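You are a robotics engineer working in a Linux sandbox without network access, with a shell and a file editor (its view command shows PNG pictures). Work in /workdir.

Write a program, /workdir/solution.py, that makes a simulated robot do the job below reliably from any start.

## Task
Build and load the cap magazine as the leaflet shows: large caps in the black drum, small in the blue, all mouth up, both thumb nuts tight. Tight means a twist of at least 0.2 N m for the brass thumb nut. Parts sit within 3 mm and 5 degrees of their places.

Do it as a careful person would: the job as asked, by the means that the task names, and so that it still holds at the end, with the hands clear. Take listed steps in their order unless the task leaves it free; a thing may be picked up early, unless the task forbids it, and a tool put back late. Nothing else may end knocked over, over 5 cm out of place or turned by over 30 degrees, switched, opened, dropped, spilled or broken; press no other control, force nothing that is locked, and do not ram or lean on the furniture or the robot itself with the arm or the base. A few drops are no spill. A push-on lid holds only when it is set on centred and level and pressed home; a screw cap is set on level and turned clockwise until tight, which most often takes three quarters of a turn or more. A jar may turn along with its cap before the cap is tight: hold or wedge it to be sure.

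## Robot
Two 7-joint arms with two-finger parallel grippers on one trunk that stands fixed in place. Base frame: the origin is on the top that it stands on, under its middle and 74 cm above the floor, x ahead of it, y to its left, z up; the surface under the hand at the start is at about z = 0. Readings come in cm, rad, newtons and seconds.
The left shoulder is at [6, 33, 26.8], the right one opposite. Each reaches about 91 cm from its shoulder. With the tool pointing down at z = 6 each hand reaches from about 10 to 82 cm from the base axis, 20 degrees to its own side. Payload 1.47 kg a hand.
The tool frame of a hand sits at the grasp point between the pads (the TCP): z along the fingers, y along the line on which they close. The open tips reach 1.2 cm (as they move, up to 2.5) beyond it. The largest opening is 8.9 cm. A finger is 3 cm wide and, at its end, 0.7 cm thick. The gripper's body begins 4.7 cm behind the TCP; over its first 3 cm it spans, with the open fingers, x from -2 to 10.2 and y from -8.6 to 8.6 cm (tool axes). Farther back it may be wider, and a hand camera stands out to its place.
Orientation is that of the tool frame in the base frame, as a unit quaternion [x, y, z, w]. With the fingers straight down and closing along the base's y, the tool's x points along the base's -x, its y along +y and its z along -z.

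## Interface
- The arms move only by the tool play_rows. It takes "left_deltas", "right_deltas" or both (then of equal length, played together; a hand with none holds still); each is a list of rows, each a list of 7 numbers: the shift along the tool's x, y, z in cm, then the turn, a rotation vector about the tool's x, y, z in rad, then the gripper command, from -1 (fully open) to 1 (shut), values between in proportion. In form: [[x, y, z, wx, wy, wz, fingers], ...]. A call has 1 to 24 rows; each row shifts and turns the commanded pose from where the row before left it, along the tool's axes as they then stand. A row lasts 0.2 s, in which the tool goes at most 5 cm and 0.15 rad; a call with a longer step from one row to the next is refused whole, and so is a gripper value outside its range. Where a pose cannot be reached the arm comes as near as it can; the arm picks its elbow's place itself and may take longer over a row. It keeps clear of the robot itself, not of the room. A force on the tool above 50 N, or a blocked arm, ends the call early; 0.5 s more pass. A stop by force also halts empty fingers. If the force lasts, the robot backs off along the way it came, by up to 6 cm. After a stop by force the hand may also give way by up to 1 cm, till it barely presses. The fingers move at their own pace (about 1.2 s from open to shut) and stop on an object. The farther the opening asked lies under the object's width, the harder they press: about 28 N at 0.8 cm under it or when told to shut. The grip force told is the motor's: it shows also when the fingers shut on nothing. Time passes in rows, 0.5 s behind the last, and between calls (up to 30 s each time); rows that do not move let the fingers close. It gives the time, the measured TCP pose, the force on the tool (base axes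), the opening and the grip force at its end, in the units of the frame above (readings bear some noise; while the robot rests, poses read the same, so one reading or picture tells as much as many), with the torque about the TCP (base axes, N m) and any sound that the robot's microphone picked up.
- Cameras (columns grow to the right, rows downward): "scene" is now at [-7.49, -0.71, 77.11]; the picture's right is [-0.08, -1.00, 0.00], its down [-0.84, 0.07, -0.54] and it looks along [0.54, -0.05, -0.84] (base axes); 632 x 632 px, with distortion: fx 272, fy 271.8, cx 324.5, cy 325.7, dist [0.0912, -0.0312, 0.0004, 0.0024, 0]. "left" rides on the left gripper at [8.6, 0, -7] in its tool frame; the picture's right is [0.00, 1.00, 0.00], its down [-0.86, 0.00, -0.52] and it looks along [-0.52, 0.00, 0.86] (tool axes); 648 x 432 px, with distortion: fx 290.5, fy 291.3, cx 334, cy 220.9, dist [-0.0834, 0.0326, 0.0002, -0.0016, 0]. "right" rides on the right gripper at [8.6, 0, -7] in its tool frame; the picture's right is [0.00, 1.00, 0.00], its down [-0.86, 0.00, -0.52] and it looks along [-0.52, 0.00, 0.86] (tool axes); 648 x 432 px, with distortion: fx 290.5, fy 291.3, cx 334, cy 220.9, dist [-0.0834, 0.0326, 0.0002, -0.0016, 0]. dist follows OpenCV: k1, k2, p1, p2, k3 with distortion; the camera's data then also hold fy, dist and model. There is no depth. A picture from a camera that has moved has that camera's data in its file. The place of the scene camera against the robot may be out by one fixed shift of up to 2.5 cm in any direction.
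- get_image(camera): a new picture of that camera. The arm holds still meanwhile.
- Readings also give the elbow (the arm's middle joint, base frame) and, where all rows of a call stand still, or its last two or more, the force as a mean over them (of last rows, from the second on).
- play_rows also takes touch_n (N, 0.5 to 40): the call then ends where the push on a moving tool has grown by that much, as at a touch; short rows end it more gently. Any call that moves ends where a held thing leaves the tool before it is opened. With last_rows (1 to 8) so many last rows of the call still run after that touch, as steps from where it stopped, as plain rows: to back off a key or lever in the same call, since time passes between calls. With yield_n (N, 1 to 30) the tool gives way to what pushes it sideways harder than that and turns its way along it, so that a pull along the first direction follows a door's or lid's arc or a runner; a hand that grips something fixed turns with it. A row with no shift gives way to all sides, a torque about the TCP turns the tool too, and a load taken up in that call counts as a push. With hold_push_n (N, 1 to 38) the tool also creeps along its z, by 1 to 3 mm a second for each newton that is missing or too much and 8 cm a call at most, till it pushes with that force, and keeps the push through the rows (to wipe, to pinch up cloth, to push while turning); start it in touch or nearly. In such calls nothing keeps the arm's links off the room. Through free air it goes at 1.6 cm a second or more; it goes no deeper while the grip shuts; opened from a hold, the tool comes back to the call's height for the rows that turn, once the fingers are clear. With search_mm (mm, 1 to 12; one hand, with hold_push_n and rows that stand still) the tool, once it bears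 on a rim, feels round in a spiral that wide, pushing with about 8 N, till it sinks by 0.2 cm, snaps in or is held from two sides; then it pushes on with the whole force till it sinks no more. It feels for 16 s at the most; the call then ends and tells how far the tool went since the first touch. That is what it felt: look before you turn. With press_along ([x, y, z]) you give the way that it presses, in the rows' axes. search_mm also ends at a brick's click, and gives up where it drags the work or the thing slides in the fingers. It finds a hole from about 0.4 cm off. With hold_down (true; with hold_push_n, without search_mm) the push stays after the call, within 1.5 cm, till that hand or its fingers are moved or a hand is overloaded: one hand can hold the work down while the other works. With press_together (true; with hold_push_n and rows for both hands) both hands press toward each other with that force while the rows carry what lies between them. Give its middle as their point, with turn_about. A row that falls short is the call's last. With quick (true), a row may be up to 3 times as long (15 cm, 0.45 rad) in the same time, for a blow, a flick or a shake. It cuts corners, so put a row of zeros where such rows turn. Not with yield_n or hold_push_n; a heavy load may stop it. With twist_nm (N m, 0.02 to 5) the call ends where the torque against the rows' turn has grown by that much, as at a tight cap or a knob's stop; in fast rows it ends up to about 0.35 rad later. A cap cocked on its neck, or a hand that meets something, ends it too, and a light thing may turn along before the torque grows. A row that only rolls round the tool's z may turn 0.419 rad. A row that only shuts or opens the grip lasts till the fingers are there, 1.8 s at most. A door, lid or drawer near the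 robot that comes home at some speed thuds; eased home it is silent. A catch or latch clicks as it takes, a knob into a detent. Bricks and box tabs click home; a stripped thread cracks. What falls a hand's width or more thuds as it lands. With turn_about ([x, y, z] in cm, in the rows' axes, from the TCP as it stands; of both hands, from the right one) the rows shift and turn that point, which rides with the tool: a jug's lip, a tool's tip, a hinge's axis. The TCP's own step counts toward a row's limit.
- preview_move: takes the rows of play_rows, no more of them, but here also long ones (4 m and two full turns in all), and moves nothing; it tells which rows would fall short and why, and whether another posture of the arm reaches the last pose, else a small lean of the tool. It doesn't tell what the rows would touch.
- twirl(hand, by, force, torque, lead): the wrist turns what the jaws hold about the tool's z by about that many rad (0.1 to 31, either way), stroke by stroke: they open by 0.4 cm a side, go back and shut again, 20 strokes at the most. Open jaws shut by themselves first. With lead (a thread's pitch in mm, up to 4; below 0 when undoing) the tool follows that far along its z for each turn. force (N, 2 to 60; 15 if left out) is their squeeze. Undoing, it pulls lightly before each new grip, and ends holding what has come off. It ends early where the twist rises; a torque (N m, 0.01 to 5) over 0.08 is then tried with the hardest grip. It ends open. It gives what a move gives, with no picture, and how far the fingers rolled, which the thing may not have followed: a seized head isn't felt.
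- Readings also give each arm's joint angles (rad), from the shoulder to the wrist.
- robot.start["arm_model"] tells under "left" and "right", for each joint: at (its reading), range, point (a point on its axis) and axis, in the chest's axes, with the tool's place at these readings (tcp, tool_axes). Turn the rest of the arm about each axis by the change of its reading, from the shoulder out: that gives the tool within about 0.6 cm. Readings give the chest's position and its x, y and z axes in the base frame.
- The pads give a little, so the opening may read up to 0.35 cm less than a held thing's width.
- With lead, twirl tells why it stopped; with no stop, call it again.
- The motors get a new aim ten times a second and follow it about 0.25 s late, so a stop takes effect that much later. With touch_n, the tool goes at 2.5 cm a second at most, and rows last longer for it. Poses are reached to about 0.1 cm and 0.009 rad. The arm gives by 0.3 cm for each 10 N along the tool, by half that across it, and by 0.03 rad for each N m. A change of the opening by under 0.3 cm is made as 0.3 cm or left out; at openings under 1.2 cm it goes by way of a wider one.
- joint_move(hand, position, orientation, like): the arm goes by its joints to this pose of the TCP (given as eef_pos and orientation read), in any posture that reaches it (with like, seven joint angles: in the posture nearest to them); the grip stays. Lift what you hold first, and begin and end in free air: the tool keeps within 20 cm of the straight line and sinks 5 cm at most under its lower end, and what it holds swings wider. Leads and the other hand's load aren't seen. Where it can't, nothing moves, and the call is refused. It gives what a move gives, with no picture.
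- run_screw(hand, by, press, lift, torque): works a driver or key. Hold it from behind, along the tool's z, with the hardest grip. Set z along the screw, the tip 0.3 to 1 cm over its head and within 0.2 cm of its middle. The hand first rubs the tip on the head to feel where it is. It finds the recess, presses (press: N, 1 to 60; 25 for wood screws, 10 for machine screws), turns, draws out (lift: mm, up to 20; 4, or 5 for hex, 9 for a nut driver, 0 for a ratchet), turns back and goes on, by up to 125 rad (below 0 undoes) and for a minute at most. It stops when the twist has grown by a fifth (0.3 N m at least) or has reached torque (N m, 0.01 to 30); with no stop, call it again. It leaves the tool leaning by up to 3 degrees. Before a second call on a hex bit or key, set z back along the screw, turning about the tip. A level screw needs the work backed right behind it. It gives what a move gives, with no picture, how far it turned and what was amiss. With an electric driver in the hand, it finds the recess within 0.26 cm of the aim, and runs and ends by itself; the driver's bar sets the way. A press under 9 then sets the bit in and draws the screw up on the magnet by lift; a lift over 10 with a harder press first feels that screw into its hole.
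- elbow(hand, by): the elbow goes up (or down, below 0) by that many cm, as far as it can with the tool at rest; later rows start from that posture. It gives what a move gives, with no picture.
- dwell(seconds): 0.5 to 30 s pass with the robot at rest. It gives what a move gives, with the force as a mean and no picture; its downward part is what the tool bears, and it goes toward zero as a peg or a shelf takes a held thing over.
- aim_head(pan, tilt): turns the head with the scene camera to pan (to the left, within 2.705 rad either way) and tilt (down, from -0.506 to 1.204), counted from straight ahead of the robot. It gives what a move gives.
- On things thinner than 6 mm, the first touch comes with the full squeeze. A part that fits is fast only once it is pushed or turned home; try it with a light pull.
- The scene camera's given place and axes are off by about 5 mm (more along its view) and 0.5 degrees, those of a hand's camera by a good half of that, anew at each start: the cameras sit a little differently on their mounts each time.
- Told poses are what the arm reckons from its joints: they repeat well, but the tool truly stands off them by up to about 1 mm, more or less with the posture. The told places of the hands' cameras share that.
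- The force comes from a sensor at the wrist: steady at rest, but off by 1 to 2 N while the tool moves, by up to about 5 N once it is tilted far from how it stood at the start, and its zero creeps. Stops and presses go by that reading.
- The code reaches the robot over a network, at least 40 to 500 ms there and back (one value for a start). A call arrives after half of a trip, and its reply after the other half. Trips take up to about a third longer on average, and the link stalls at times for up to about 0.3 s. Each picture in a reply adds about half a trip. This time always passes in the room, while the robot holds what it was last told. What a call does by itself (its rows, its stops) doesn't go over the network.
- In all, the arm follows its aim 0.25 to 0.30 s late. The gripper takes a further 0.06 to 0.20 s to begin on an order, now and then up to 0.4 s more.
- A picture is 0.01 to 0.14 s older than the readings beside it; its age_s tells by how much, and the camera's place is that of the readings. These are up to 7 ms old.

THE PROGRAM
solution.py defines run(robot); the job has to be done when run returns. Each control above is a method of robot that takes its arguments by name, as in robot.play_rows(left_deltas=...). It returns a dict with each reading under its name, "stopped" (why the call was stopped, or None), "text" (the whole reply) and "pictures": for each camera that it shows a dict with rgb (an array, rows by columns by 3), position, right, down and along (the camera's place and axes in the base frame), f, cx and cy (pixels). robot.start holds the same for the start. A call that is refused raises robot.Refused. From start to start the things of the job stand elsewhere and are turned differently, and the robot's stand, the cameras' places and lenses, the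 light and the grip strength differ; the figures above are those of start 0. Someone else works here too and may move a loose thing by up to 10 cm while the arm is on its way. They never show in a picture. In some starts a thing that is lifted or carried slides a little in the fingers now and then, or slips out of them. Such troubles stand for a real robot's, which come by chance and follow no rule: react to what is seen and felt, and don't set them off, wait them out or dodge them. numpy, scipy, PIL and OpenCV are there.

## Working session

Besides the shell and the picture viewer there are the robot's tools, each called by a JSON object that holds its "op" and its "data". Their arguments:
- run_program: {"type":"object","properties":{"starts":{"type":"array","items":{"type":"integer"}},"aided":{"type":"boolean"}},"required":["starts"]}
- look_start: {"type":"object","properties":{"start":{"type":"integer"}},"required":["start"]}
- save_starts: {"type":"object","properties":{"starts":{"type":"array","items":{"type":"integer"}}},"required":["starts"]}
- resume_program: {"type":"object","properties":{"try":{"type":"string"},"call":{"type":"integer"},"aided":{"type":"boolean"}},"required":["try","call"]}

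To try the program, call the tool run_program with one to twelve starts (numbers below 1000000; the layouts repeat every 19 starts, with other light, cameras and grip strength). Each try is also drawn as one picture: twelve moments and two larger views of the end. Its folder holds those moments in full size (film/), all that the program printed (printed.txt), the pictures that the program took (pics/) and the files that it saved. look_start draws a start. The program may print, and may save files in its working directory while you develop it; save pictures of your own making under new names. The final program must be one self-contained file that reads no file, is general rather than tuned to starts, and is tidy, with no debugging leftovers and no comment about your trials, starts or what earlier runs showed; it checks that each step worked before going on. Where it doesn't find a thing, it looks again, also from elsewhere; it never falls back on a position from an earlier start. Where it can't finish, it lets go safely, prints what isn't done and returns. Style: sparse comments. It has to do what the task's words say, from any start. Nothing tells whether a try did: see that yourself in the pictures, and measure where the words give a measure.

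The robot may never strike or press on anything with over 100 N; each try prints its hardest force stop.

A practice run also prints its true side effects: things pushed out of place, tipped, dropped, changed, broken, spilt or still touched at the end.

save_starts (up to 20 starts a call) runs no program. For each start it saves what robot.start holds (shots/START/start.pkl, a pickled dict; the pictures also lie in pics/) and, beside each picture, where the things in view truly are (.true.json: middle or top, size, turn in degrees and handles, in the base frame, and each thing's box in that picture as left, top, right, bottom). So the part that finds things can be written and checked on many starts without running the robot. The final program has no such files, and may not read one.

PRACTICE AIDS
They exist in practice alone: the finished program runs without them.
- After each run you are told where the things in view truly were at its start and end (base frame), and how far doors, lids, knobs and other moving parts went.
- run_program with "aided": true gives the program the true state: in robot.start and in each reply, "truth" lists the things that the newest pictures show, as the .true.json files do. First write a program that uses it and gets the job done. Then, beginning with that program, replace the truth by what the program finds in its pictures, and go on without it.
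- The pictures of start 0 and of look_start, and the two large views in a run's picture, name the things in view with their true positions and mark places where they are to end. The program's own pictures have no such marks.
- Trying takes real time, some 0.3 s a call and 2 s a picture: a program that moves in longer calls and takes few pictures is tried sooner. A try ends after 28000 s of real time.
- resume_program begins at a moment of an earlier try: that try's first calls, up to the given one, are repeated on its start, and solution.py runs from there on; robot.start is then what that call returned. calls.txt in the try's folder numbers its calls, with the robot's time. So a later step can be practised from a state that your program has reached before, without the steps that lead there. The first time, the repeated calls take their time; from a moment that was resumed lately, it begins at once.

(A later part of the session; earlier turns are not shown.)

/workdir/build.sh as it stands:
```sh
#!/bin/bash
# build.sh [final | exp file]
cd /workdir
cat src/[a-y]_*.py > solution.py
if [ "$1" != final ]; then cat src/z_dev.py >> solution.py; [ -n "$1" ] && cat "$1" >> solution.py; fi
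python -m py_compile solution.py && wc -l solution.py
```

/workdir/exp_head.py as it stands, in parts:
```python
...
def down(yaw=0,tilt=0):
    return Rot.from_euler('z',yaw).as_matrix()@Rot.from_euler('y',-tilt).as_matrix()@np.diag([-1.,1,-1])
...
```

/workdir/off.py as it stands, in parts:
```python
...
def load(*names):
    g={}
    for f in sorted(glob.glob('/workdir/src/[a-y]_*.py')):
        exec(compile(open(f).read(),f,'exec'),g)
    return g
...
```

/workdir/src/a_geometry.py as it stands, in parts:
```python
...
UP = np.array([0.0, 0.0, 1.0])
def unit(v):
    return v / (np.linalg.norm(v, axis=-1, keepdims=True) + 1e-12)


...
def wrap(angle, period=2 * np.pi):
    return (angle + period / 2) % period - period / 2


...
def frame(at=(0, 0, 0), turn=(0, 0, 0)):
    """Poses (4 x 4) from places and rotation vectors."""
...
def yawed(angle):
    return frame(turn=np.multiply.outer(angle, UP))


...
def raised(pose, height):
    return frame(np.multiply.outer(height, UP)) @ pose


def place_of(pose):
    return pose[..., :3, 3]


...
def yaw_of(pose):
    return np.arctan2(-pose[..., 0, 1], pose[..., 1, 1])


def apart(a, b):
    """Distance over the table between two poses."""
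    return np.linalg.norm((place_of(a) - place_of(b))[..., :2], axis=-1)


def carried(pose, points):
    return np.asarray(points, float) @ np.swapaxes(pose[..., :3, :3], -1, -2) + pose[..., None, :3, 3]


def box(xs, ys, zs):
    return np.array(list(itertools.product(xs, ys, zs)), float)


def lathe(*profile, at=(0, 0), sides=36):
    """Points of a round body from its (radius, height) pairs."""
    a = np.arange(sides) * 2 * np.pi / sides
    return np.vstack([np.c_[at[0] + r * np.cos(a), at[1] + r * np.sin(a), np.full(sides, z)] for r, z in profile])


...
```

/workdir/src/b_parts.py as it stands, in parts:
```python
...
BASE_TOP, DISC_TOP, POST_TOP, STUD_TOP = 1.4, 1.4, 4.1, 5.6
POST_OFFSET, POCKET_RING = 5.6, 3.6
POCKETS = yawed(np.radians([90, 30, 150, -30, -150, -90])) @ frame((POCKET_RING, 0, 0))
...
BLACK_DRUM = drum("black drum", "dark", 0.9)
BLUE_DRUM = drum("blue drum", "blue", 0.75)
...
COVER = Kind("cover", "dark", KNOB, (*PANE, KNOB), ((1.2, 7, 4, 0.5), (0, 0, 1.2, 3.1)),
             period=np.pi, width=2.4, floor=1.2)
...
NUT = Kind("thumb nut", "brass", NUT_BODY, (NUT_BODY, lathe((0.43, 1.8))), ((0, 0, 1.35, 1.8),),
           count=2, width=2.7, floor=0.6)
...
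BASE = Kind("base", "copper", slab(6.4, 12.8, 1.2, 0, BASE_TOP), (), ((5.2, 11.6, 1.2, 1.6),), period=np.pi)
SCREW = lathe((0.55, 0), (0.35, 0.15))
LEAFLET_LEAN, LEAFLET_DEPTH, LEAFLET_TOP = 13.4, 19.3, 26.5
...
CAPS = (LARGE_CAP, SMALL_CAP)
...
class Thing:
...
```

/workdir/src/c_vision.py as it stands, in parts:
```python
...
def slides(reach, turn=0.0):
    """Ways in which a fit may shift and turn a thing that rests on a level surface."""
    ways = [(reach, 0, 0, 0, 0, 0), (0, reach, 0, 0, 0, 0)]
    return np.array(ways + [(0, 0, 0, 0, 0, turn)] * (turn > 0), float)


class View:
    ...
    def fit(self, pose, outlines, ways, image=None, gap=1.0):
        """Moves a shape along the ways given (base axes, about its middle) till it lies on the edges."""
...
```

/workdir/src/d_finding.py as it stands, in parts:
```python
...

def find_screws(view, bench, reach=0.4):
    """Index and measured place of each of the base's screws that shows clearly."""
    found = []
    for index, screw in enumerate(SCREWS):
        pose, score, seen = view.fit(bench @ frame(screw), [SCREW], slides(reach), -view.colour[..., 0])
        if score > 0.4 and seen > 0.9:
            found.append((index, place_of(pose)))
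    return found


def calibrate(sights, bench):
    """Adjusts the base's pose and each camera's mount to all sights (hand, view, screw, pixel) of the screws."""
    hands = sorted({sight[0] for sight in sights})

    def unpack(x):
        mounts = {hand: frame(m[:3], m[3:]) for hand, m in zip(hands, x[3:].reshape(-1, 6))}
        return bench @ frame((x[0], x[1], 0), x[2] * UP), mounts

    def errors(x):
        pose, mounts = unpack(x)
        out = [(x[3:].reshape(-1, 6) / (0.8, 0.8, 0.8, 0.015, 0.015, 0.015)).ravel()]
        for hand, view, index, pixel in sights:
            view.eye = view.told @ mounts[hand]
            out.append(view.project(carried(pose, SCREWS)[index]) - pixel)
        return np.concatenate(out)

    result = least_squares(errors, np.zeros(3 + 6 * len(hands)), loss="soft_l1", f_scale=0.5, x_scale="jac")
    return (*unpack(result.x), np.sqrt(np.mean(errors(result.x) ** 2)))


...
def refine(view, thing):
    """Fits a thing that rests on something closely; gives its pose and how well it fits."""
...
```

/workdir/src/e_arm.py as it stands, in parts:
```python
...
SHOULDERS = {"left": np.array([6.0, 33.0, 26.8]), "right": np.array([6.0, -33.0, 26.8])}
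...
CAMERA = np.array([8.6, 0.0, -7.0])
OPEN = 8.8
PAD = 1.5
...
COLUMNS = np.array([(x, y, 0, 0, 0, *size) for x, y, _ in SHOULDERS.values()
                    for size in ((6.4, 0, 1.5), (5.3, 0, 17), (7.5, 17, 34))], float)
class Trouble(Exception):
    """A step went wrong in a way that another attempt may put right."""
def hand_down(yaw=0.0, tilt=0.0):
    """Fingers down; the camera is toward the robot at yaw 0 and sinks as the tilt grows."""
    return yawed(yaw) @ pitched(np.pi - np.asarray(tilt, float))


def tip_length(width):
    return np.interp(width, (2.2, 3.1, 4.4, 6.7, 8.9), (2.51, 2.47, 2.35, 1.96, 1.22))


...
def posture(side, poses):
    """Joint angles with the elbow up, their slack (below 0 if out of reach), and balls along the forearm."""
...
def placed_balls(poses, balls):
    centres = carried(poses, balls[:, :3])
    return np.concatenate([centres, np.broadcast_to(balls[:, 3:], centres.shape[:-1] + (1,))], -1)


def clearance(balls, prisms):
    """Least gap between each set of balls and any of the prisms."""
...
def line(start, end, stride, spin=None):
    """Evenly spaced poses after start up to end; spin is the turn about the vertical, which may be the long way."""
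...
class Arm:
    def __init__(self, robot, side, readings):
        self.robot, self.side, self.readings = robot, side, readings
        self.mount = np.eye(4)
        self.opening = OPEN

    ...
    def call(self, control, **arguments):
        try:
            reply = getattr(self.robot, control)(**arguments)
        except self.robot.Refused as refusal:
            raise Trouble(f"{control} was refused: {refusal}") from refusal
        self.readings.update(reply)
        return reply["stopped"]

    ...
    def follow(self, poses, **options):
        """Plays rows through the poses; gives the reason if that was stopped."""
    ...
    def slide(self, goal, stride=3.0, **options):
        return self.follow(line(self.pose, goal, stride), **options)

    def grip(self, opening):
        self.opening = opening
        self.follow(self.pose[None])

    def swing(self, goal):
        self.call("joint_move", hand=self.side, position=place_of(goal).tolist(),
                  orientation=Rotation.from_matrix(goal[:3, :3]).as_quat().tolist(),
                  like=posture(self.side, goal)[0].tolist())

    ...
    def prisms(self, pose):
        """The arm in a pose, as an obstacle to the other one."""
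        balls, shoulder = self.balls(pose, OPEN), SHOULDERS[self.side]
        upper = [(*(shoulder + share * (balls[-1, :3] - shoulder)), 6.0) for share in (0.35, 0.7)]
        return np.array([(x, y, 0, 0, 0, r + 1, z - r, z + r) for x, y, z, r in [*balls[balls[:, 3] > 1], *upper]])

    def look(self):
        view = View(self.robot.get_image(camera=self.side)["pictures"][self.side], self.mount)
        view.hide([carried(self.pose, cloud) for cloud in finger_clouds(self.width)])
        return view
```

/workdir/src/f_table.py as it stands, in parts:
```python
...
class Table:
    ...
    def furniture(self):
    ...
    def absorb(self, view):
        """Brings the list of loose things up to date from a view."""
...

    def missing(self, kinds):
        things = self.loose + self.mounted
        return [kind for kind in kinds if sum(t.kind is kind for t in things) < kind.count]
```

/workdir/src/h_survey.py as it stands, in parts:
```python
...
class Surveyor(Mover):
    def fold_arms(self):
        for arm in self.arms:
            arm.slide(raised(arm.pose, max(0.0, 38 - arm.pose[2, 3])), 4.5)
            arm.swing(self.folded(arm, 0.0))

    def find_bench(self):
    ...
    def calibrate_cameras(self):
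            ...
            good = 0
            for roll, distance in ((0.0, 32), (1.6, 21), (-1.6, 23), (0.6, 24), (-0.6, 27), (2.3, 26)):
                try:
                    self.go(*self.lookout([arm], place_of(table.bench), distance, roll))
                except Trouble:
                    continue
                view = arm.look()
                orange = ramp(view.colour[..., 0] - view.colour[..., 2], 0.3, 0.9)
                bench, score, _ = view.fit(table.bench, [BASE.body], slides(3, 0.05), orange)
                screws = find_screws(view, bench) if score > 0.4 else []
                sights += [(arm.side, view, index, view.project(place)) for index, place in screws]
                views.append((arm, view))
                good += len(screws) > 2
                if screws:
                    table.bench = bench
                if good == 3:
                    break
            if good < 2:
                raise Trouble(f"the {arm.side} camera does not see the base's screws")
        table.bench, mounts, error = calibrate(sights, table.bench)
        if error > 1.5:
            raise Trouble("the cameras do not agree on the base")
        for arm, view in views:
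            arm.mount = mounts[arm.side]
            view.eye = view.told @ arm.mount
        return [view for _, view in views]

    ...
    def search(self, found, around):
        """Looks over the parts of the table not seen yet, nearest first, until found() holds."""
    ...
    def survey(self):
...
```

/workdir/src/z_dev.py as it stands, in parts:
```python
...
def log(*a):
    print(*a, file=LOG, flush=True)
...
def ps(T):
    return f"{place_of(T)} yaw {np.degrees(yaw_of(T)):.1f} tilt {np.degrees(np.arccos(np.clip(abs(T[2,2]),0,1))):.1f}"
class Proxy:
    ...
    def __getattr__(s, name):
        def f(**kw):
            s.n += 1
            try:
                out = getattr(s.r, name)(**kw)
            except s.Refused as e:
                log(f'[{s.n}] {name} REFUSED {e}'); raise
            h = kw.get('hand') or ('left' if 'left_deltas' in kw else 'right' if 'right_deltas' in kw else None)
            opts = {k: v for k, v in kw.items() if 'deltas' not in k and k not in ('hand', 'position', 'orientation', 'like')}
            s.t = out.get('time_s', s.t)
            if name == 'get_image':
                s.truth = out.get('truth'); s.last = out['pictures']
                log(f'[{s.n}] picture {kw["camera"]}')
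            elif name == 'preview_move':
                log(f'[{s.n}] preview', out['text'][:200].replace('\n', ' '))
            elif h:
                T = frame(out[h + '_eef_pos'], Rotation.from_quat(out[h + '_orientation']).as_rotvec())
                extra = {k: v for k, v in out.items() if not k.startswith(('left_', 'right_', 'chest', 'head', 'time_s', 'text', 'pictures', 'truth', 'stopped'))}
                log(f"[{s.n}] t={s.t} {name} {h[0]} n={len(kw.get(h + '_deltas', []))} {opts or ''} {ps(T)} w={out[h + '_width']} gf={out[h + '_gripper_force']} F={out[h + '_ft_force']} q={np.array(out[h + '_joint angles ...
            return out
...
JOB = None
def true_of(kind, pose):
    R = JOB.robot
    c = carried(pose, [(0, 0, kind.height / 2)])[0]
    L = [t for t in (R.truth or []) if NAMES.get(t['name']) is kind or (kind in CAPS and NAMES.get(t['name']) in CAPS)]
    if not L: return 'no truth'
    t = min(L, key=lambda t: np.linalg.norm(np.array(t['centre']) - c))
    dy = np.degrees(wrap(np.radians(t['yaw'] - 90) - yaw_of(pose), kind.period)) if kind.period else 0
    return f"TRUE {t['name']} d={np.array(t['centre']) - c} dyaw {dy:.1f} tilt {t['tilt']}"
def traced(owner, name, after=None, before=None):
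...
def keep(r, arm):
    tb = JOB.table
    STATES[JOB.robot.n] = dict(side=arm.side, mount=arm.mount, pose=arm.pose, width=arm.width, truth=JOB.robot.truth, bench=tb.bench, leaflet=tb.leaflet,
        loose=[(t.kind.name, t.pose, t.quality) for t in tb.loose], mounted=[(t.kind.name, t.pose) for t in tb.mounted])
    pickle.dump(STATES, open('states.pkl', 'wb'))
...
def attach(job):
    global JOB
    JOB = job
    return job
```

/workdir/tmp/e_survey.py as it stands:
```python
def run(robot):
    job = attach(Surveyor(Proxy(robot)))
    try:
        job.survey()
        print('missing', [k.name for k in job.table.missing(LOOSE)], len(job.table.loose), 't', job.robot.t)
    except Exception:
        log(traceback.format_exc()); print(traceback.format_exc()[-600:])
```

View /workdir/tmp/a.png

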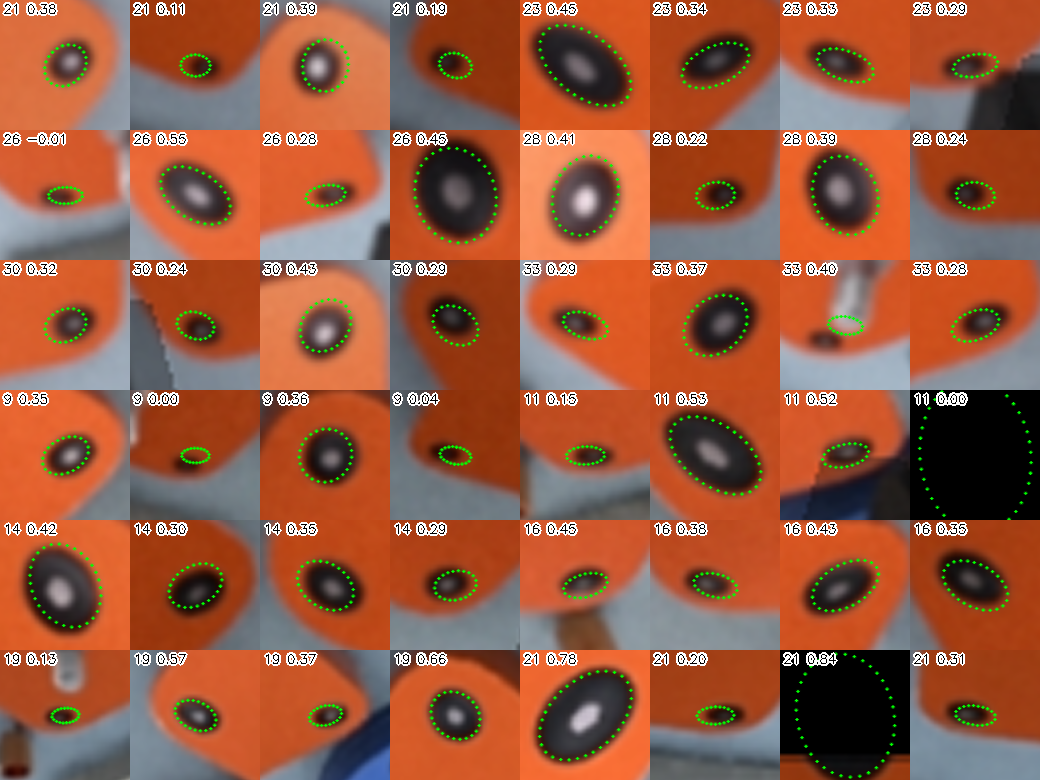

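```bash
cd /workdir && python - <<'EOF'
import pickle
s=pickle.load(open('shots/8/start.pkl','rb'))
print({k:v for k,v in s.items() if k not in('pictures','arm_model','text','truth')})
m=s['arm_model']; print(m.keys()); print(m['left'])
EOF
ls runs/006_start5; cut -c1-200 runs/006_start5/printed.txt | tail -50
```

```text
{'stopped': None, 'time_s': 0.0, 'left_eef_pos': [31.91, 3.14, 36.79], 'left_orientation': [0.0, 1.0, 0.0, 0.0], 'left_ft_force': [0.0, 0.0, 0.0], 'left_wrist_torque': [0.0, 0.0, 0.0], 'left_width': 8.88, 'left_gripper_force': 0.0, 'left_joint angles': [0.691, -0.276, 0.138, 1.922, 0.037, 1.492, -2.32], 'left_elbow': [3.31, 34.3, 56.4], 'right_eef_pos': [39.68, -23.88, 32.23], 'right_orientation': [0.0, 1.0, -0.001, 0.001], 'right_ft_force': [0.0, 0.0, 0.0], 'right_wrist_torque': [0.0, 0.0, 0.0], 'right_width': 8.88, 'right_gripper_force': 0.0, 'right_joint angles': [1.318, -0.684, -0.756, 2.171, -0.452, 1.513, -2.426], 'right_elbow': [5.59, -49.0, 51.92], 'chest position': [0.0, 0.01, 26.79], 'chest axes': [[1.0, 0.0, 0.0], [0.0, 1.0, 0.0], [0.0, 0.0, 1.0]], 'head pan, tilt': [-0.058, 0.951]}
dict_keys(['left', 'right'])
{'at': [0.6915, -0.27524, 0.13771, 1.92178, 0.03752, 1.49226, -2.32007], 'range': [[-3.05433, 3.05433], [-2.02458, 2.05949], [-3.05433, 3.05433], [-0.05236, 3.15905], [-3.05433, 3.05433], [-1.65806, 3.10669], [-3.05433, 3.05433]], 'point': [[6.0, 33.0, 0.0], [6.0, 33.0, 0.0], [-0.14, 38.08, 28.2], [3.26, 34.33, 29.61], [26.72, 8.7, 34.66], [26.72, 8.7, 34.66], [31.9, 3.13, 24.97]], 'axis': [[0.0, 0.0, -1.0], [0.6378, 0.7702, 0.0], [0.2094, -0.1734, -0.9623], [0.7335, 0.6787, 0.0373], [-0.6792, 0.7298, 0.078], [0.732, 0.6813, 0.0], [-0.0003, 0.0003, 1.0]], 'slides': [False, False, False, False, False, False, False], 'tcp': [31.91, 3.13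, 9.99], 'tool_axes': [[-1.0, -0.0002, -0.0003], [-0.0002, 1.0, -0.0003], [0.0003, -0.0003, -1.0]]}
calls.txt
film
film.png
pics
printed.txt
solution.py
left_mean force: [-0.36, 0.44, 0.3]
left_wrist_torque: [-0.05, -0.03, 0.01]
left_width: 4.15
left_gripper_force: 0.2
left_joint angles: [0.262, 0.096, 0.548, 2.41, -0.093, 0.658, -2.616]
left_elbow: [12.3, 28.49, 55.51]
right_eef_pos: [35.01, -45.03, 25.03]
right_orientation ...  0.5]
right_mean force: [-0.65, 0.4, 0.56]
right_wrist_torque: [-0.03, -0.12, 0.0]
right_width: 2.21
right_gripper_force: 0.0
right_joint angles: [-0.387, -0.557, -0.002, 2.485, -0.005, 1.211, -1.532]
right_elbow: [-4.18, -28.79, 54.39]
chest position: [-0.0, 0.01, 26.8]
chest axes: [[1.0, 0.0, 0.0], [0.0, 1.0, 0.0], [0.0, 0.0, 1.0]]
head pan, tilt: [0.033, 1.072]
fingers rolled: 15.708
strokes: 6
[0.177, 0.984, 0.004, 0.0] [0.262, 0.096, 0.548, 2.41, -0.093, 0.658, -2.616]
   truth large weld cap [35.1, -0.9, 2.4] 94.0 0 [1.4, 3.4]
   truth brass thumb nut [35.0, 2.6, 5.5] 112.0 0 [4.6, 6.4]
twirl left [34.98, 2.54, 8.21] t 305.9 w 4.15 gf 0.1 F [-0.4, -0.1, -0.1] T [0.01, -0.04, -0.01] the twist at the wrist rose to the torque asked for {'fingers rolled': 4.73, 'strokes': 4}
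time_s: 305.9
left_eef_pos: [34.98, 2.54, 8.21]
left_orientation: [0.793, -0.609, -0.008, -0.001]
left_ft_force: [-0.4, -0.1, -0.1]
left_mean force: [-0.38, 0.08, -0.05]
left_wrist_torque: [0.01, -0.04, -0.01]
left_width: 4.15
left_gripper_force: 0.1
left_joint angles: [0.058, 0.124, 0.75, 2.396, -0.138, 0.674, -0.398]
left_elbow: [13.21, 28.99, 55.38]
right_eef_pos: [35.01, -45.03, 25.03]
right_o ... : [-0.04, -0.12, -0.01]
right_width: 2.21
right_gripper_force: 0.1
right_joint angles: [-0.387, -0.557, -0.002, 2.485, -0.005, 1.211, -1.532]
right_elbow: [-4.18, -28.79, 54.39]
chest position: [-0.0, 0.01, 26.8]
chest axes: [[1.0, 0.0, 0.0], [0.0, 1.0, 0.0], [0.0, 0.0, 1.0]]
head pan, tilt: [0.033, 1.072]
fingers rolled: 4.73
strokes: 4
stopped: the twist at the wrist rose to the torque asked for
[0.793, -0.609, -0.008, -0.001] [0.058, 0.124, 0.75, 2.396, -0.138, 0.674, -0.398]
   truth large weld cap [35.1, -0.9, 2.4] 94.0 0 [1.4, 3.4]
   truth brass thumb nut [35.0, 2.6, 5.5] -160.0 0 [4.6, 6.4]
dz left [34.89, 2.56, 13.17] t 306.9 w 1.84 gf 0.0 F [-0.2, 0.6, -0.2] T [-0.08, -0.01, 0.0]  {"left joints allow a turn about the tool's z of": [2.443, -3.491]}
   truth large weld cap [35.1, -0.9, 2.4] 94.0 0 [1.4, 3.4]
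```

```bash
cd /workdir && python - <<'EOF'
import re
def sub(f,a,b,cnt=1):
    s=open(f).read(); assert a in s,(f,a); open(f,'w').write(s.replace(a,b,cnt))
sub('src/b_parts.py','SCREW = lathe((0.55, 0), (0.35, 0.15))','SCREW = lathe((0.47, 0.03))')
sub('src/d_finding.py','''        pose, score, seen = view.fit(bench @ frame(screw), [SCREW], slides(reach), -view.colour[..., 0])
        if score > 0.4 and seen > 0.9:''','''        pose, score, seen = view.fit(bench @ frame(screw), [SCREW], slides(reach), -view.colour[..., 0], gap=1.3)
        if score > 0.3 and seen > 0.9 and unit(place_of(view.eye) - place_of(pose))[2] > 0.55:''')
sub('src/d_finding.py','''def find_screws(view, bench, reach=0.4):''','''def find_screws(view, bench, reach=0.3):''')
sub('src/d_finding.py','''    result = least_squares(errors, np.zeros(3 + 6 * len(hands)), loss="soft_l1", f_scale=0.5, x_scale="jac")
    return (*unpack(result.x), np.sqrt(np.mean(errors(result.x) ** 2)))''','''    x = np.zeros(3 + 6 * len(hands))
    for loss in ("soft_l1", "cauchy"):
        x = least_squares(errors, x, loss=loss, f_scale=0.5, x_scale="jac").x
    return (*unpack(x), np.median(abs(errors(x))))''')
sub('src/e_arm.py','''    def __init__(self, robot, side, readings):
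        self.robot, self.side, self.readings = robot, side, readings
''','''    def __init__(self, robot, side, readings):
        self.robot, self.side, self.readings = robot, side, readings
        self.model = {key: np.array(value, float) for key, value in robot.start["arm_model"][side].items()}
''')
sub('src/e_arm.py','''    def swing(self, goal):''','''    def forward(self, joints):
        """The tool's poses at these joint angles."""
        model = self.model
        pose = frame(model["tcp"], Rotation.from_matrix(model["tool_axes"].T).as_rotvec())
        for point, axis, angles in list(zip(model["point"], model["axis"], (joints - model["at"]).T))[::-1]:
            pose = frame(point, np.outer(angles, axis)) @ frame(-point) @ pose
        return raised(pose, SHOULDERS[self.side][2])

    def swing(self, goal):''')
sub('src/e_arm.py','''        self.call("joint_move", hand=self.side, position=place_of(goal).tolist(),
                  orientation=Rotation.from_matrix(goal[:3, :3]).as_quat().tolist(),
                  like=posture(self.side, goal)[0].tolist())''','''        return self.call("joint_move", hand=self.side, position=place_of(goal).tolist(),
                         orientation=Rotation.from_matrix(goal[:3, :3]).as_quat().tolist(),
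                         like=posture(self.side, goal)[0].tolist())''')
EOF
cat > src/g_moves.py <<'EOF'


# Getting about.

SPINS = np.arange(24) * np.pi / 12
LIFT = 4.2


class Mover:
    """Moves one arm at a time over the table while the other one is parked."""

    def __init__(self, robot):
        self.robot = robot
        self.readings = dict(robot.start)
        self.arms = [Arm(robot, side, self.readings) for side in SHOULDERS]
        self.active = None
        self.table = None

    def other(self, arm):
        return self.arms[1 - self.arms.index(arm)]

    @staticmethod
    def folded(arm, outward):
        bearing = outward * np.sign(SHOULDERS[arm.side][1])
        return frame(SHOULDERS[arm.side] * (1, 1, 0)) @ yawed(bearing) @ frame((26, 0, 39)) @ hand_down(np.pi)

    def parking(self, arm):
        walls = self.table.furniture()[:-len(COLUMNS)]
        for outward in (1.1, 0.5):
            if clearance(arm.balls(self.folded(arm, outward), OPEN), walls) > 5:
                return self.folded(arm, outward)
        return self.folded(arm, 0.0)

    def use(self, arm):
        if self.active is not arm and self.active is not None:
            self.go(self.active, self.parking(self.active))
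        self.active = arm

    def obstacles(self, arm, without=None):
        other = self.other(arm)
        return np.vstack([self.table.obstacles(without), other.prisms(self.parking(other))])

    @staticmethod
    def gaps(arm, poses, width, obstacles, load=None):
        balls = arm.balls(poses, width)
        if load is not None:
            balls = np.concatenate([balls, placed_balls(poses, np.c_[load, np.zeros(len(load))])], -2)
        return np.minimum(clearance(balls, obstacles), (balls[..., 2] - balls[..., 3]).min(-1) + 0.5)

    def strain(self, arm, poses, width, obstacles, rise=0.0):
        """What it costs to come straight down to each pose; infinite where that can't be done."""
        cost = np.zeros(len(poses))
        for lifted in {0.0, rise}:
            slack = posture(arm.side, raised(poses, lifted))[1]
            cost += np.where(slack > 0, 0.6 * (1 - np.clip(slack, 0, 1)) ** 2, np.inf)
            able = np.isfinite(cost)
            if able.any():
                gap = self.gaps(arm, raised(poses[able], lifted), width, obstacles)
                cost[able] += np.where(gap > 0.05, 4 * (1 - np.clip(gap / 0.9, 0, 1)) ** 2, np.inf)
        return cost

    def travel(self, arm, poses):
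        """Roughly the seconds that it takes to get to each pose."""
        start = arm.pose if self.active in (arm, None) else self.parking(arm)
        roll = abs(posture(arm.side, poses)[0][..., 6] - posture(arm.side, start)[0][6])
        change = 4.0 * (self.active not in (arm, None))
        return np.linalg.norm(place_of(poses) - place_of(start), axis=-1) / 25 + roll + change

    @staticmethod
    def crossings(start, goal):
        """Pairs of poses over start and goal between which a way may cross, lowest first."""
        top = max(start[2, 3], goal[2, 3])
        yield start, goal
        for height in [*(top + np.array([0, 1.5, 3, 6, 10])), *[h for h in (24, 32, 39) if h > top + 12]]:
            yield raised(start, height - start[2, 3]), raised(goal, height - goal[2, 3])

    def is_free(self, arm, poses, load, margin):
        """Whether a path keeps in reach and as clear as the margin asks, or else as its ends are."""
        joints, slack, _ = posture(arm.side, poses)
        if slack.min() < min(0.0, slack[[0, -1]].min() - 0.05) or abs(np.diff(joints, axis=0)).max() > 0.25:
            return False
        gaps = self.gaps(arm, poses, max(arm.width, arm.opening), self.obstacles(arm), load)
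        return gaps.min() > min(margin, gaps[[0, -1]].min() - 0.1)

    def route(self, arm, start, goal, load):
        """The legs (start, end, spin) of a free way: straight if possible, else up, across and down."""
        short = wrap(yaw_of(goal) - yaw_of(start))
        for over, spin in itertools.product(self.crossings(start, goal), (short, short - 2 * np.pi * np.sign(short))):
            legs = [(start, over[0], 0), (*over, spin), (over[1], goal, 0)]
            if self.is_free(arm, np.concatenate([[start], *[line(a, b, 1.0, s) for a, b, s in legs]]), load, 1.1):
                return [leg for leg in legs if not np.allclose(leg[0], leg[1], atol=1e-3)]
        return None

    def way(self, arm, start, goal, load):
        legs = self.route(arm, start, goal, load)
        inward = -np.sign(SHOULDERS[arm.side][1])
        for bearing, height in itertools.product((0.5, 0.9, 0.0), (12, 34)):
            if legs is None:
                hub = (frame(SHOULDERS[arm.side] * (1, 1, 0)) @ yawed(inward * bearing)
                       @ frame((34, 0, height)) @ hand_down(np.pi))
                if self.gaps(arm, hub, OPEN, self.obstacles(arm), load) > 1.1:
                    halves = self.route(arm, start, hub, load), self.route(arm, hub, goal, load)
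                    legs = None if None in halves else halves[0] + halves[1]
        return legs

    def swing_over(self, arm, goal):
        """Takes the empty hand to the goal or over it by the joints, which keeps the elbow up, if that is free."""
        start = arm.pose
        for first, last in self.crossings(start, goal):
            joints = np.linspace(*posture(arm.side, np.array([first, last]))[0], 60)
            arc = arm.forward(joints)
            sag = min(first[2, 3], last[2, 3]) - arc[:, 2, 3].min()
            bulge = np.linalg.norm(place_of(arc) - np.linspace(place_of(first), place_of(last), 60), axis=1).max()
            path = np.concatenate([[start], line(start, first, 1.0), arc, line(last, goal, 1.0)])
            if sag < 3.5 and bulge < 17 and self.is_free(arm, path, None, 2.0):
                if first is not start or abs(arm.width - arm.opening) > 0.5:
                    arm.slide(first, 4.5)
                try:
                    return arm.swing(last)
                except Trouble:
                    break
        return None

    def go(self, arm, goal, load=None):
        """Moves the tool, and the points of a load given in its frame, to a pose."""
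        self.use(arm)
        stopped = None
        if load is None and self.travel(arm, goal) > 0.7:
            stopped = self.swing_over(arm, goal)
        if not stopped and not np.allclose(arm.pose, goal, atol=0.15):
            legs = self.way(arm, arm.pose, goal, load)
            if legs is None:
                raise Trouble("there is no free way")
            stopped = arm.follow(np.concatenate([line(a, b, 4.5 if load is None else 3.5, s) for a, b, s in legs]))
        if stopped or np.linalg.norm(place_of(arm.pose) - place_of(goal)) > 1.0:
            raise Trouble(stopped or "the arm fell short")

    def lookout(self, arms, target, distance, roll=None):
        """An arm and its pose for looking down at a target from a distance."""
        options = []
        for arm, tilt in itertools.product(arms, (-0.35, 0.0, -0.6, 0.3)):
            poses = frame(target) @ hand_down(SPINS, tilt) @ frame(-CAMERA - distance * np.array([-0.45, 0, 0.89]))
            cost = self.strain(arm, poses, OPEN, self.obstacles(arm)) + 2.5 * abs(tilt + 0.3)
            cost += 5 * (self.gaps(arm, poses, OPEN, self.obstacles(arm)) < 3)
            if roll is None:
                cost += 0.3 * self.travel(arm, poses)
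            else:
                cost += 3 * abs(posture(arm.side, poses)[0][:, 6] - roll)
            options.append((cost.min(), arm, poses[cost.argmin()]))
        cost, arm, pose = min(options, key=lambda option: option[0])
        if not np.isfinite(cost):
            raise Trouble("there is no place to look from")
        return arm, pose
EOF
python - <<'EOF'
def sub(f,a,b,cnt=1):
    s=open(f).read(); assert a in s,(f,a); open(f,'w').write(s.replace(a,b,cnt))
import os; os.chdir('/workdir')
sub('src/h_survey.py','''                bench, score, _ = view.fit(table.bench, [BASE.body], slides(3, 0.05), orange)
                screws = find_screws(view, bench) if score > 0.4 else []''','''                ways = np.vstack([slides(2.5, 0.05), (0, 0, 0.6, 0, 0, 0)])
                bench, score, _ = view.fit(table.bench, [BASE.body], ways, orange)
                screws = find_screws(view, bench) if score > 0.35 else []''')
sub('src/h_survey.py','''                    table.bench = bench
''','''                    table.bench = raised(bench, -bench[2, 3])
''')
sub('src/h_survey.py','''        if error > 1.5:''','''        if error > 0.8:''')
sub('src/h_survey.py','''        for arm in self.arms:
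            arm.swing(self.parking(arm))
''','''        for arm in self.arms:
            if apart(arm.pose, self.parking(arm)) > 1:
                arm.swing(self.parking(arm))
''')
sub('src/z_dev.py',"'stopped'))}","'stopped')) and 'joints allow' not in k}")
EOF
cat > /workdir/tmp/fk.py <<'EOF'
import sys; sys.path.insert(0,'/workdir')
from off import *
s=pickle.load(open('/workdir/shots/8/start.pkl','rb'))
class R: start=s
for side in ('left','right'):
    a=Arm(R,side,dict(s))
    T=frame((40,5,10))@hand_down(np.array([1,2,3.,4]),0.3)
    q,sl,_=posture(side,T)
    F=a.forward(q)
    print(abs(F-T).max(axis=(1,2)),sl)
EOF
python /workdir/tmp/fk.py
```

```text
[0.03 0.03 0.03 0.03] [1.81 2.66 2.62 1.7 ]
[0.02 0.02 0.02 0.02] [0.01 1.3  2.6  3.06]
```

```bash
cd /workdir && cat > src/i_handle.py <<'EOF'


# Taking and setting down.

TILTS = (0.0, -0.2, 0.2, -0.4, 0.4, -0.55, 0.55, -0.7, -0.85)
SPARE = 0.9


def grasps(kind, tilt):
    """Tool poses in the frame of an upright thing, one for each spin."""
    offset = np.sign(tilt) * max(0.0, PAD - 0.25 / max(np.tan(abs(tilt)), 0.01))
    height = kind.floor + (PAD - abs(offset)) * np.sin(abs(tilt))
    return frame(height * UP) @ hand_down(SPINS, tilt) @ frame((-offset, 0, -tip_length(kind.width)))


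@dataclass(eq=False)
class Plan:
    cost: float
    arm: Arm
    hold: np.ndarray        # the tool in the thing's frame
    end: np.ndarray         # the thing, once set down


class Handler(Surveyor):

    def __init__(self, robot):
        super().__init__(robot)
        self.load = None

    def plan(self, thing, goal, tilts=TILTS, hover=LIFT):
        """The easiest way to take a thing and set it down at the goal, or None."""
        kind, best = thing.kind, None
        steps = np.arange(len(SPINS))
        fitting = (steps[:, None] - steps) % max(1, round(kind.period / SPINS[1])) == 0
        for tilt, arm in itertools.product(tilts, self.arms):
            if best and best.cost < 4 * abs(tilt):
                break
            holds, obstacles = grasps(kind, tilt), self.obstacles(arm, thing)
            picks, puts = thing.pose @ holds, goal @ holds
            take = self.strain(arm, picks, kind.width + SPARE, obstacles, LIFT)
            take += 0.2 * self.travel(arm, raised(picks, LIFT)) + 1.5 * (kind is COVER) * np.sin(SPINS) ** 2
            put = self.strain(arm, puts, kind.width + SPARE, obstacles, hover)
            roll = posture(arm.side, picks)[0][:, 6, None] - posture(arm.side, puts)[0][:, 6]
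            cost = np.where(fitting, take[:, None] + put + 0.35 * abs(roll) + 4 * abs(tilt), np.inf)
            i, j = np.unravel_index(cost.argmin(), cost.shape)
            if cost[i, j] < (best.cost if best else np.inf):
                best = Plan(cost[i, j], arm, holds[i], goal @ yawed(SPINS[j] - SPINS[i]))
        return best

    def examine(self, arm, thing):
        """Looks at a thing from close by and gives it anew, measured finely."""
        view = arm.look()
        thing.quality = 0.0
        self.table.absorb(view)
        found = [t for t in self.table.loose if t.kind is thing.kind and t.quality > 0]
        found = min(found, key=lambda t: apart(t.pose, thing.pose), default=None)
        if found is None or apart(found.pose, thing.pose) > 3:
            self.table.forget(thing)
            raise Trouble(f"the {thing.kind.name} is not where it was")
        found.pose, score = refine(view, found)
        if score < 0.35:
            raise Trouble(f"the {thing.kind.name} does not show clearly")
        return found

    def approach(self, thing, planner):
        """Brings a hand over a thing, ready to take it."""
        plan = planner(thing)
        for _ in range(4):
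            if plan is None:
                break
            arm = plan.arm
            self.use(arm)
            arm.opening = thing.kind.width + SPARE
            self.go(arm, raised(thing.pose @ plan.hold, LIFT))
            thing = self.examine(arm, thing)
            plan = planner(thing)
            if plan and plan.arm is arm and self.travel(arm, raised(thing.pose @ plan.hold, LIFT)) < 0.5:
                return thing, plan
        raise Trouble(f"there is no way to take the {thing.kind.name}")

    def take(self, thing, planner):
        thing, plan = self.approach(thing, planner)
        arm, kind, grasp = plan.arm, thing.kind, thing.pose @ plan.hold
        arm.slide(raised(grasp, kind.height - kind.floor + 0.8))
        if arm.lower(grasp, 0.5, touch_n=5) > 0.3:
            raise Trouble(f"the fingers met something at the {kind.name}")
        arm.grip(kind.width - SPARE)
        if abs(arm.width + 0.04 - kind.width) > 0.2:
            raise Trouble(f"the fingers did not close on a {kind.name}")
        held = np.linalg.inv(arm.pose) @ thing.pose
        held[1, 3] = 0
        self.table.loose.remove(thing)
        self.load = Thing(kind, held)
        self.check_load(arm, arm.slide(raised(arm.pose, LIFT), 1.5))
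        return plan

    def check_load(self, arm, stopped=None):
        if stopped or abs(arm.width - self.load.kind.width) > 0.5:
            raise Trouble(stopped or f"the {self.load.kind.name} has left the fingers")

    def carry(self, arm, goal):
        """Takes the load to a pose and finds out how it now sits in the fingers."""
        load = self.load
        self.go(arm, goal @ np.linalg.inv(load.pose), carried(load.pose, load.kind.underside))
        self.check_load(arm)
        pose = fit_held(arm.look(), load.kind, arm.pose, arm.pose @ load.pose)
        load.pose = np.linalg.inv(arm.pose) @ pose

    def release(self, arm):
        kind, self.load = self.load.kind, None
        arm.grip(kind.width + SPARE)
        arm.slide(raised(arm.pose, LIFT + 0.5), 1.5)
EOF
cat > src/j_job.py <<'EOF'


# The job.

@dataclass(eq=False)
class Seat:
    kind: Kind
    pose: np.ndarray
    mouth: float            # height at which the part's foot meets its guide
    thing: Thing = None


class Assembler(Handler):

    def lay_out(self):
        """The places of all parts, in the leaflet's order."""
        bench = self.table.bench
        posts = [bench @ frame((0, end * POST_OFFSET, 0)) for end in (-self.blue_end, self.blue_end)]
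        seats = [Seat(kind, raised(post, BASE_TOP), STUD_TOP) for kind, post in zip((BLACK_DRUM, BLUE_DRUM), posts)]
        for kind, post in zip(CAPS, posts):
            pockets = sorted(raised(post @ POCKETS, POCKET_FLOOR), key=lambda pocket: apart(pocket, bench).round(1))
            seats += [Seat(kind, pocket, BASE_TOP + DISC_TOP) for pocket in pockets]
        seats.append(Seat(COVER, raised(bench, POST_TOP), STUD_TOP))
        return seats + [Seat(NUT, raised(post, NUT_FOOT), STUD_TOP) for post in posts]

    def pick_for(self, seat):
        things = [t for t in self.table.loose if t.kind is seat.kind]
        return max(things, key=lambda t: t.quality - 0.01 * np.linalg.norm(place_of(t.pose) - place_of(self.active.pose)))

    def push_home(self, arm, seat, end, good):
        """Lowers the load till its foot is no higher than good."""
        goal = end @ np.linalg.inv(self.load.pose)
        arm.lower(raised(goal, seat.mouth + 0.3 - end[2, 3]), 1.0, touch_n=5)
        short = arm.lower(goal, 0.25, touch_n=5)
        self.check_load(arm)
        if end[2, 3] + short > good:
            arm.feel(4, 8)
            self.check_load(arm)
            if (arm.pose @ self.load.pose)[2, 3] > good:
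                raise Trouble(f"the {seat.kind.name} does not go into its place")

    def tighten(self, arm):
        for _ in range(6):
            stopped = arm.call("twirl", hand=arm.side, by=31, force=15, torque=0.3, lead=1.25)
            arm.opening = arm.width
            if stopped:
                return

    def mount(self, seat):
        kind = seat.kind
        hover = max(seat.mouth, POST_TOP) + 0.8 - seat.pose[2, 3]
        tilts = (0.0,) if kind is NUT else TILTS
        plan = self.take(self.pick_for(seat), lambda thing: self.plan(thing, seat.pose, tilts, hover))
        arm = plan.arm
        self.carry(arm, raised(plan.end, hover))
        if kind in CAPS:
            tips = carried(np.linalg.inv(self.load.pose), box((-PAD, PAD), (0,), (tip_length(kind.width),)))[:, 2].min()
            self.push_home(arm, seat, raised(plan.end, max(0.0, seat.mouth + 0.1 - tips - seat.pose[2, 3])), seat.mouth - 0.3)
        elif kind is NUT:
            self.push_home(arm, seat, plan.end, STUD_TOP - 0.2)
            self.tighten(arm)
        else:
            self.push_home(arm, seat, raised(plan.end, -0.1), seat.pose[2, 3] + 0.25)
        self.release(arm)
        seat.thing = Thing(kind, seat.pose)
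        self.table.mounted.append(seat.thing)
        self.inspect(arm, seat)

    def inspect(self, arm, seat):
        view = arm.look()
        return refine(view, seat.thing)

    def recover(self):
        arm = self.active
        self.load = None
        arm.grip(arm.width + SPARE + 0.9)
        arm.slide(raised(arm.pose, LIFT), 1.5)
        self.table.doubt(place_of(arm.pose), 12)

    def fill(self, seat):
        for _ in range(3):
            if not self.search(lambda: any(t.kind is seat.kind for t in self.table.loose), place_of(self.active.pose)):
                break
            try:
                return self.mount(seat)
            except Trouble:
                self.recover()

    def work(self):
        self.survey()
        self.seats = self.lay_out()
        for seat in self.seats:
            self.fill(seat)
        self.go(self.active, self.parking(self.active))
EOF
python - <<'EOF'
def sub(f,a,b,cnt=1):
    s=open(f).read(); assert a in s,(f,a); open(f,'w').write(s.replace(a,b,cnt))
import os; os.chdir('/workdir')
sub('src/b_parts.py','POST_OFFSET, POCKET_RING = 5.6, 3.6','POST_OFFSET, POCKET_RING, POCKET_FLOOR, NUT_FOOT = 5.6, 3.6, 1.8, 4.6')
sub('src/e_arm.py','''    def grip(self, opening):''','''    def lower(self, goal, stride, **options):
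        """Comes straight down to a pose; gives the height by which it stays short."""
        drop = self.pose[2, 3] - goal[2, 3]
        self.follow(raised(goal, np.linspace(drop, 0, int(abs(drop) / stride) + 2)[1:]), **options)
        return self.pose[2, 3] - goal[2, 3]

    def feel(self, width_mm, force):
        down = -self.pose[2, :3]
        self.follow(self.pose[None], hold_push_n=force, search_mm=width_mm, press_along=down.tolist())

    def grip(self, opening):''')
sub('src/f_table.py','''    def missing(self, kinds):''','''    def doubt(self, place, reach):
        """Has the table around a place looked at again."""
        self.unseen |= np.linalg.norm((self.spots - place)[:, :2], axis=1) < reach

    def forget(self, thing):
        if thing in self.loose:
            self.loose.remove(thing)
        self.doubt(place_of(thing.pose), 14)

    def missing(self, kinds):''')
open('src/d_finding.py','a').write('''

def fit_held(view, kind, tool, pose):
    """Where a thing sits between the pads, along which it may have slid."""
    across = np.cross(tool[:3, 1], UP)
    ways = np.array([(0, 0, 0.5, 0, 0, 0), (*(0.2 * across), 0, 0, 0)])
    found, score, seen = view.fit(pose, kind.edges, ways)
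    return pose
''')
open('src/z_dev.py','a').write('''
def rel(T, P):
    return place_of(np.linalg.inv(T) @ P)
traced(Handler, 'examine', lambda r, j, arm, th: log('  examine', r.kind.name, ps(r.pose), round(r.quality, 2), 'moved', round(float(apart(r.pose, th.pose)), 2), true_of(r.kind, r.pose)))
traced(Handler, 'plan', lambda r, j, th, *a: log('  plan', th.kind.name, r and (r.arm.side, round(r.cost, 2), ps(th.pose @ r.hold))))
traced(globals(), 'fit_held', lambda r, v, k, tool, pose: log('  held', k.name, 'fit shift', place_of(r) - place_of(pose), true_of(k, pose)))
traced(Assembler, 'inspect', lambda r, j, arm, seat: log('  inspect', seat.kind.name, r and (place_of(r[0]) - place_of(seat.pose), round(r[1], 2)), true_of(seat.kind, seat.pose)))
traced(Assembler, 'mount', before=lambda j, seat: log('=== mount', seat.kind.name, ps(seat.pose)))
''')
sub('src/z_dev.py',"mounted=[(t.kind.name, t.pose) for t in tb.mounted])","mounted=[(t.kind.name, t.pose) for t in tb.mounted], load=JOB.load and (JOB.load.kind.name, JOB.load.pose))")
open('tmp/e_all.py','w').write('''def run(robot):
    job = attach(Assembler(Proxy(robot)))
    try:
        job.work()
        print('undone', [s.kind.name for s in job.seats if not s.thing], 't', job.robot.t)
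    except Exception:
        log(traceback.format_exc()); print(traceback.format_exc()[-600:])
''')
EOF
./build.sh tmp/e_all.py
```

```text
1316 solution.py
```

{"op": "run_program", "data": {"starts": [5], "aided": true}}

```text
start 5: the program ran to its end; ended at 657 s after 193 calls; force stops 0; side effects: none; picture: runs/009_start5/film.png
truly, at the start (base frame, cm): black drum middle [49.6, 14.7, 1.3], turned 93.0 degrees; large weld cap middle [36.3, 16.1, 1.0], turned 28.0 degrees; large weld cap middle [33.0, 28.7, 1.0], turned -63.0 degrees; large weld cap middle [26.5, 1.4, 1.0], turned -176.0 degrees; large weld cap middle [29.7, 32.8, 1.0], turned 15.0 degrees; large weld cap middle [23.9, -13.2, 1.0], turned 81.0 degrees; large weld cap middle [18.3, -4.2, 1.0], turned -144.0 degrees; blue drum middle [52.7, -27.1, 1.3], turned 104.0 degrees; small weld cap middle [22.8, 6.2, 0.8], turned 137.0 degrees; small weld cap middle [21.5, -22.1, 0.8], turned -112.0 degrees; small weld cap middle [19.0, -26.0, 0.8], turned 160.0 degrees; clear cover middle [50.5, -4.1, 1.6], turned -79.0 degrees; brass thumb nut middle [37.3, 37.3, 0.9], turned -74.0 degrees; brass thumb nut middle [40.8, 14.6, 0.9], turned -137.0 degrees; large cap holder middle [28.5, 19.5, 0.8], turned -90.0 degrees; small cap holder middle [28.5, -25.5, 0.7], turned -90.0 degrees
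truly, at the end (base frame, cm): black drum middle [35.0, 2.6, 2.7], turned 90.0 degrees; large weld cap middle [36.3, 16.1, 1.0], turned 28.0 degrees; large weld cap middle [33.0, 28.7, 1.0], turned -63.0 degrees; large weld cap middle [26.5, 1.4, 1.0], turned -176.0 degrees; large weld cap middle [29.7, 32.8, 1.0], turned 15.0 degrees; large weld cap middle [23.9, -13.2, 1.0], turned 81.0 degrees; large weld cap middle [18.3, -4.2, 1.0], turned -144.0 degrees; blue drum middle [35.0, -8.6, 2.7], turned 150.0 degrees; small weld cap middle [22.8, 6.2, 0.8], turned 137.0 degrees; small weld cap middle [20.6, -11.4, 0.8], turned 52.0 degrees; small weld cap middle [21.5, -22.1, 0.8], turned -112.0 degrees; small weld cap middle [19.0, -26.0, 0.8], turned 160.0 degrees; clear cover middle [35.0, -3.0, 5.6], turned -90.0 degrees; brass thumb nut middle [35.0, -8.6, 5.5], turned -156.0 degrees; brass thumb nut middle [35.0, 2.6, 5.5], turned -162.0 degrees
undone ['large cap', 'large cap', 'large cap', 'large cap', 'large cap', 'large cap', 'small cap', 'small cap', 'small cap', 'small cap', 'small cap', 'small cap'] t 656.5
```

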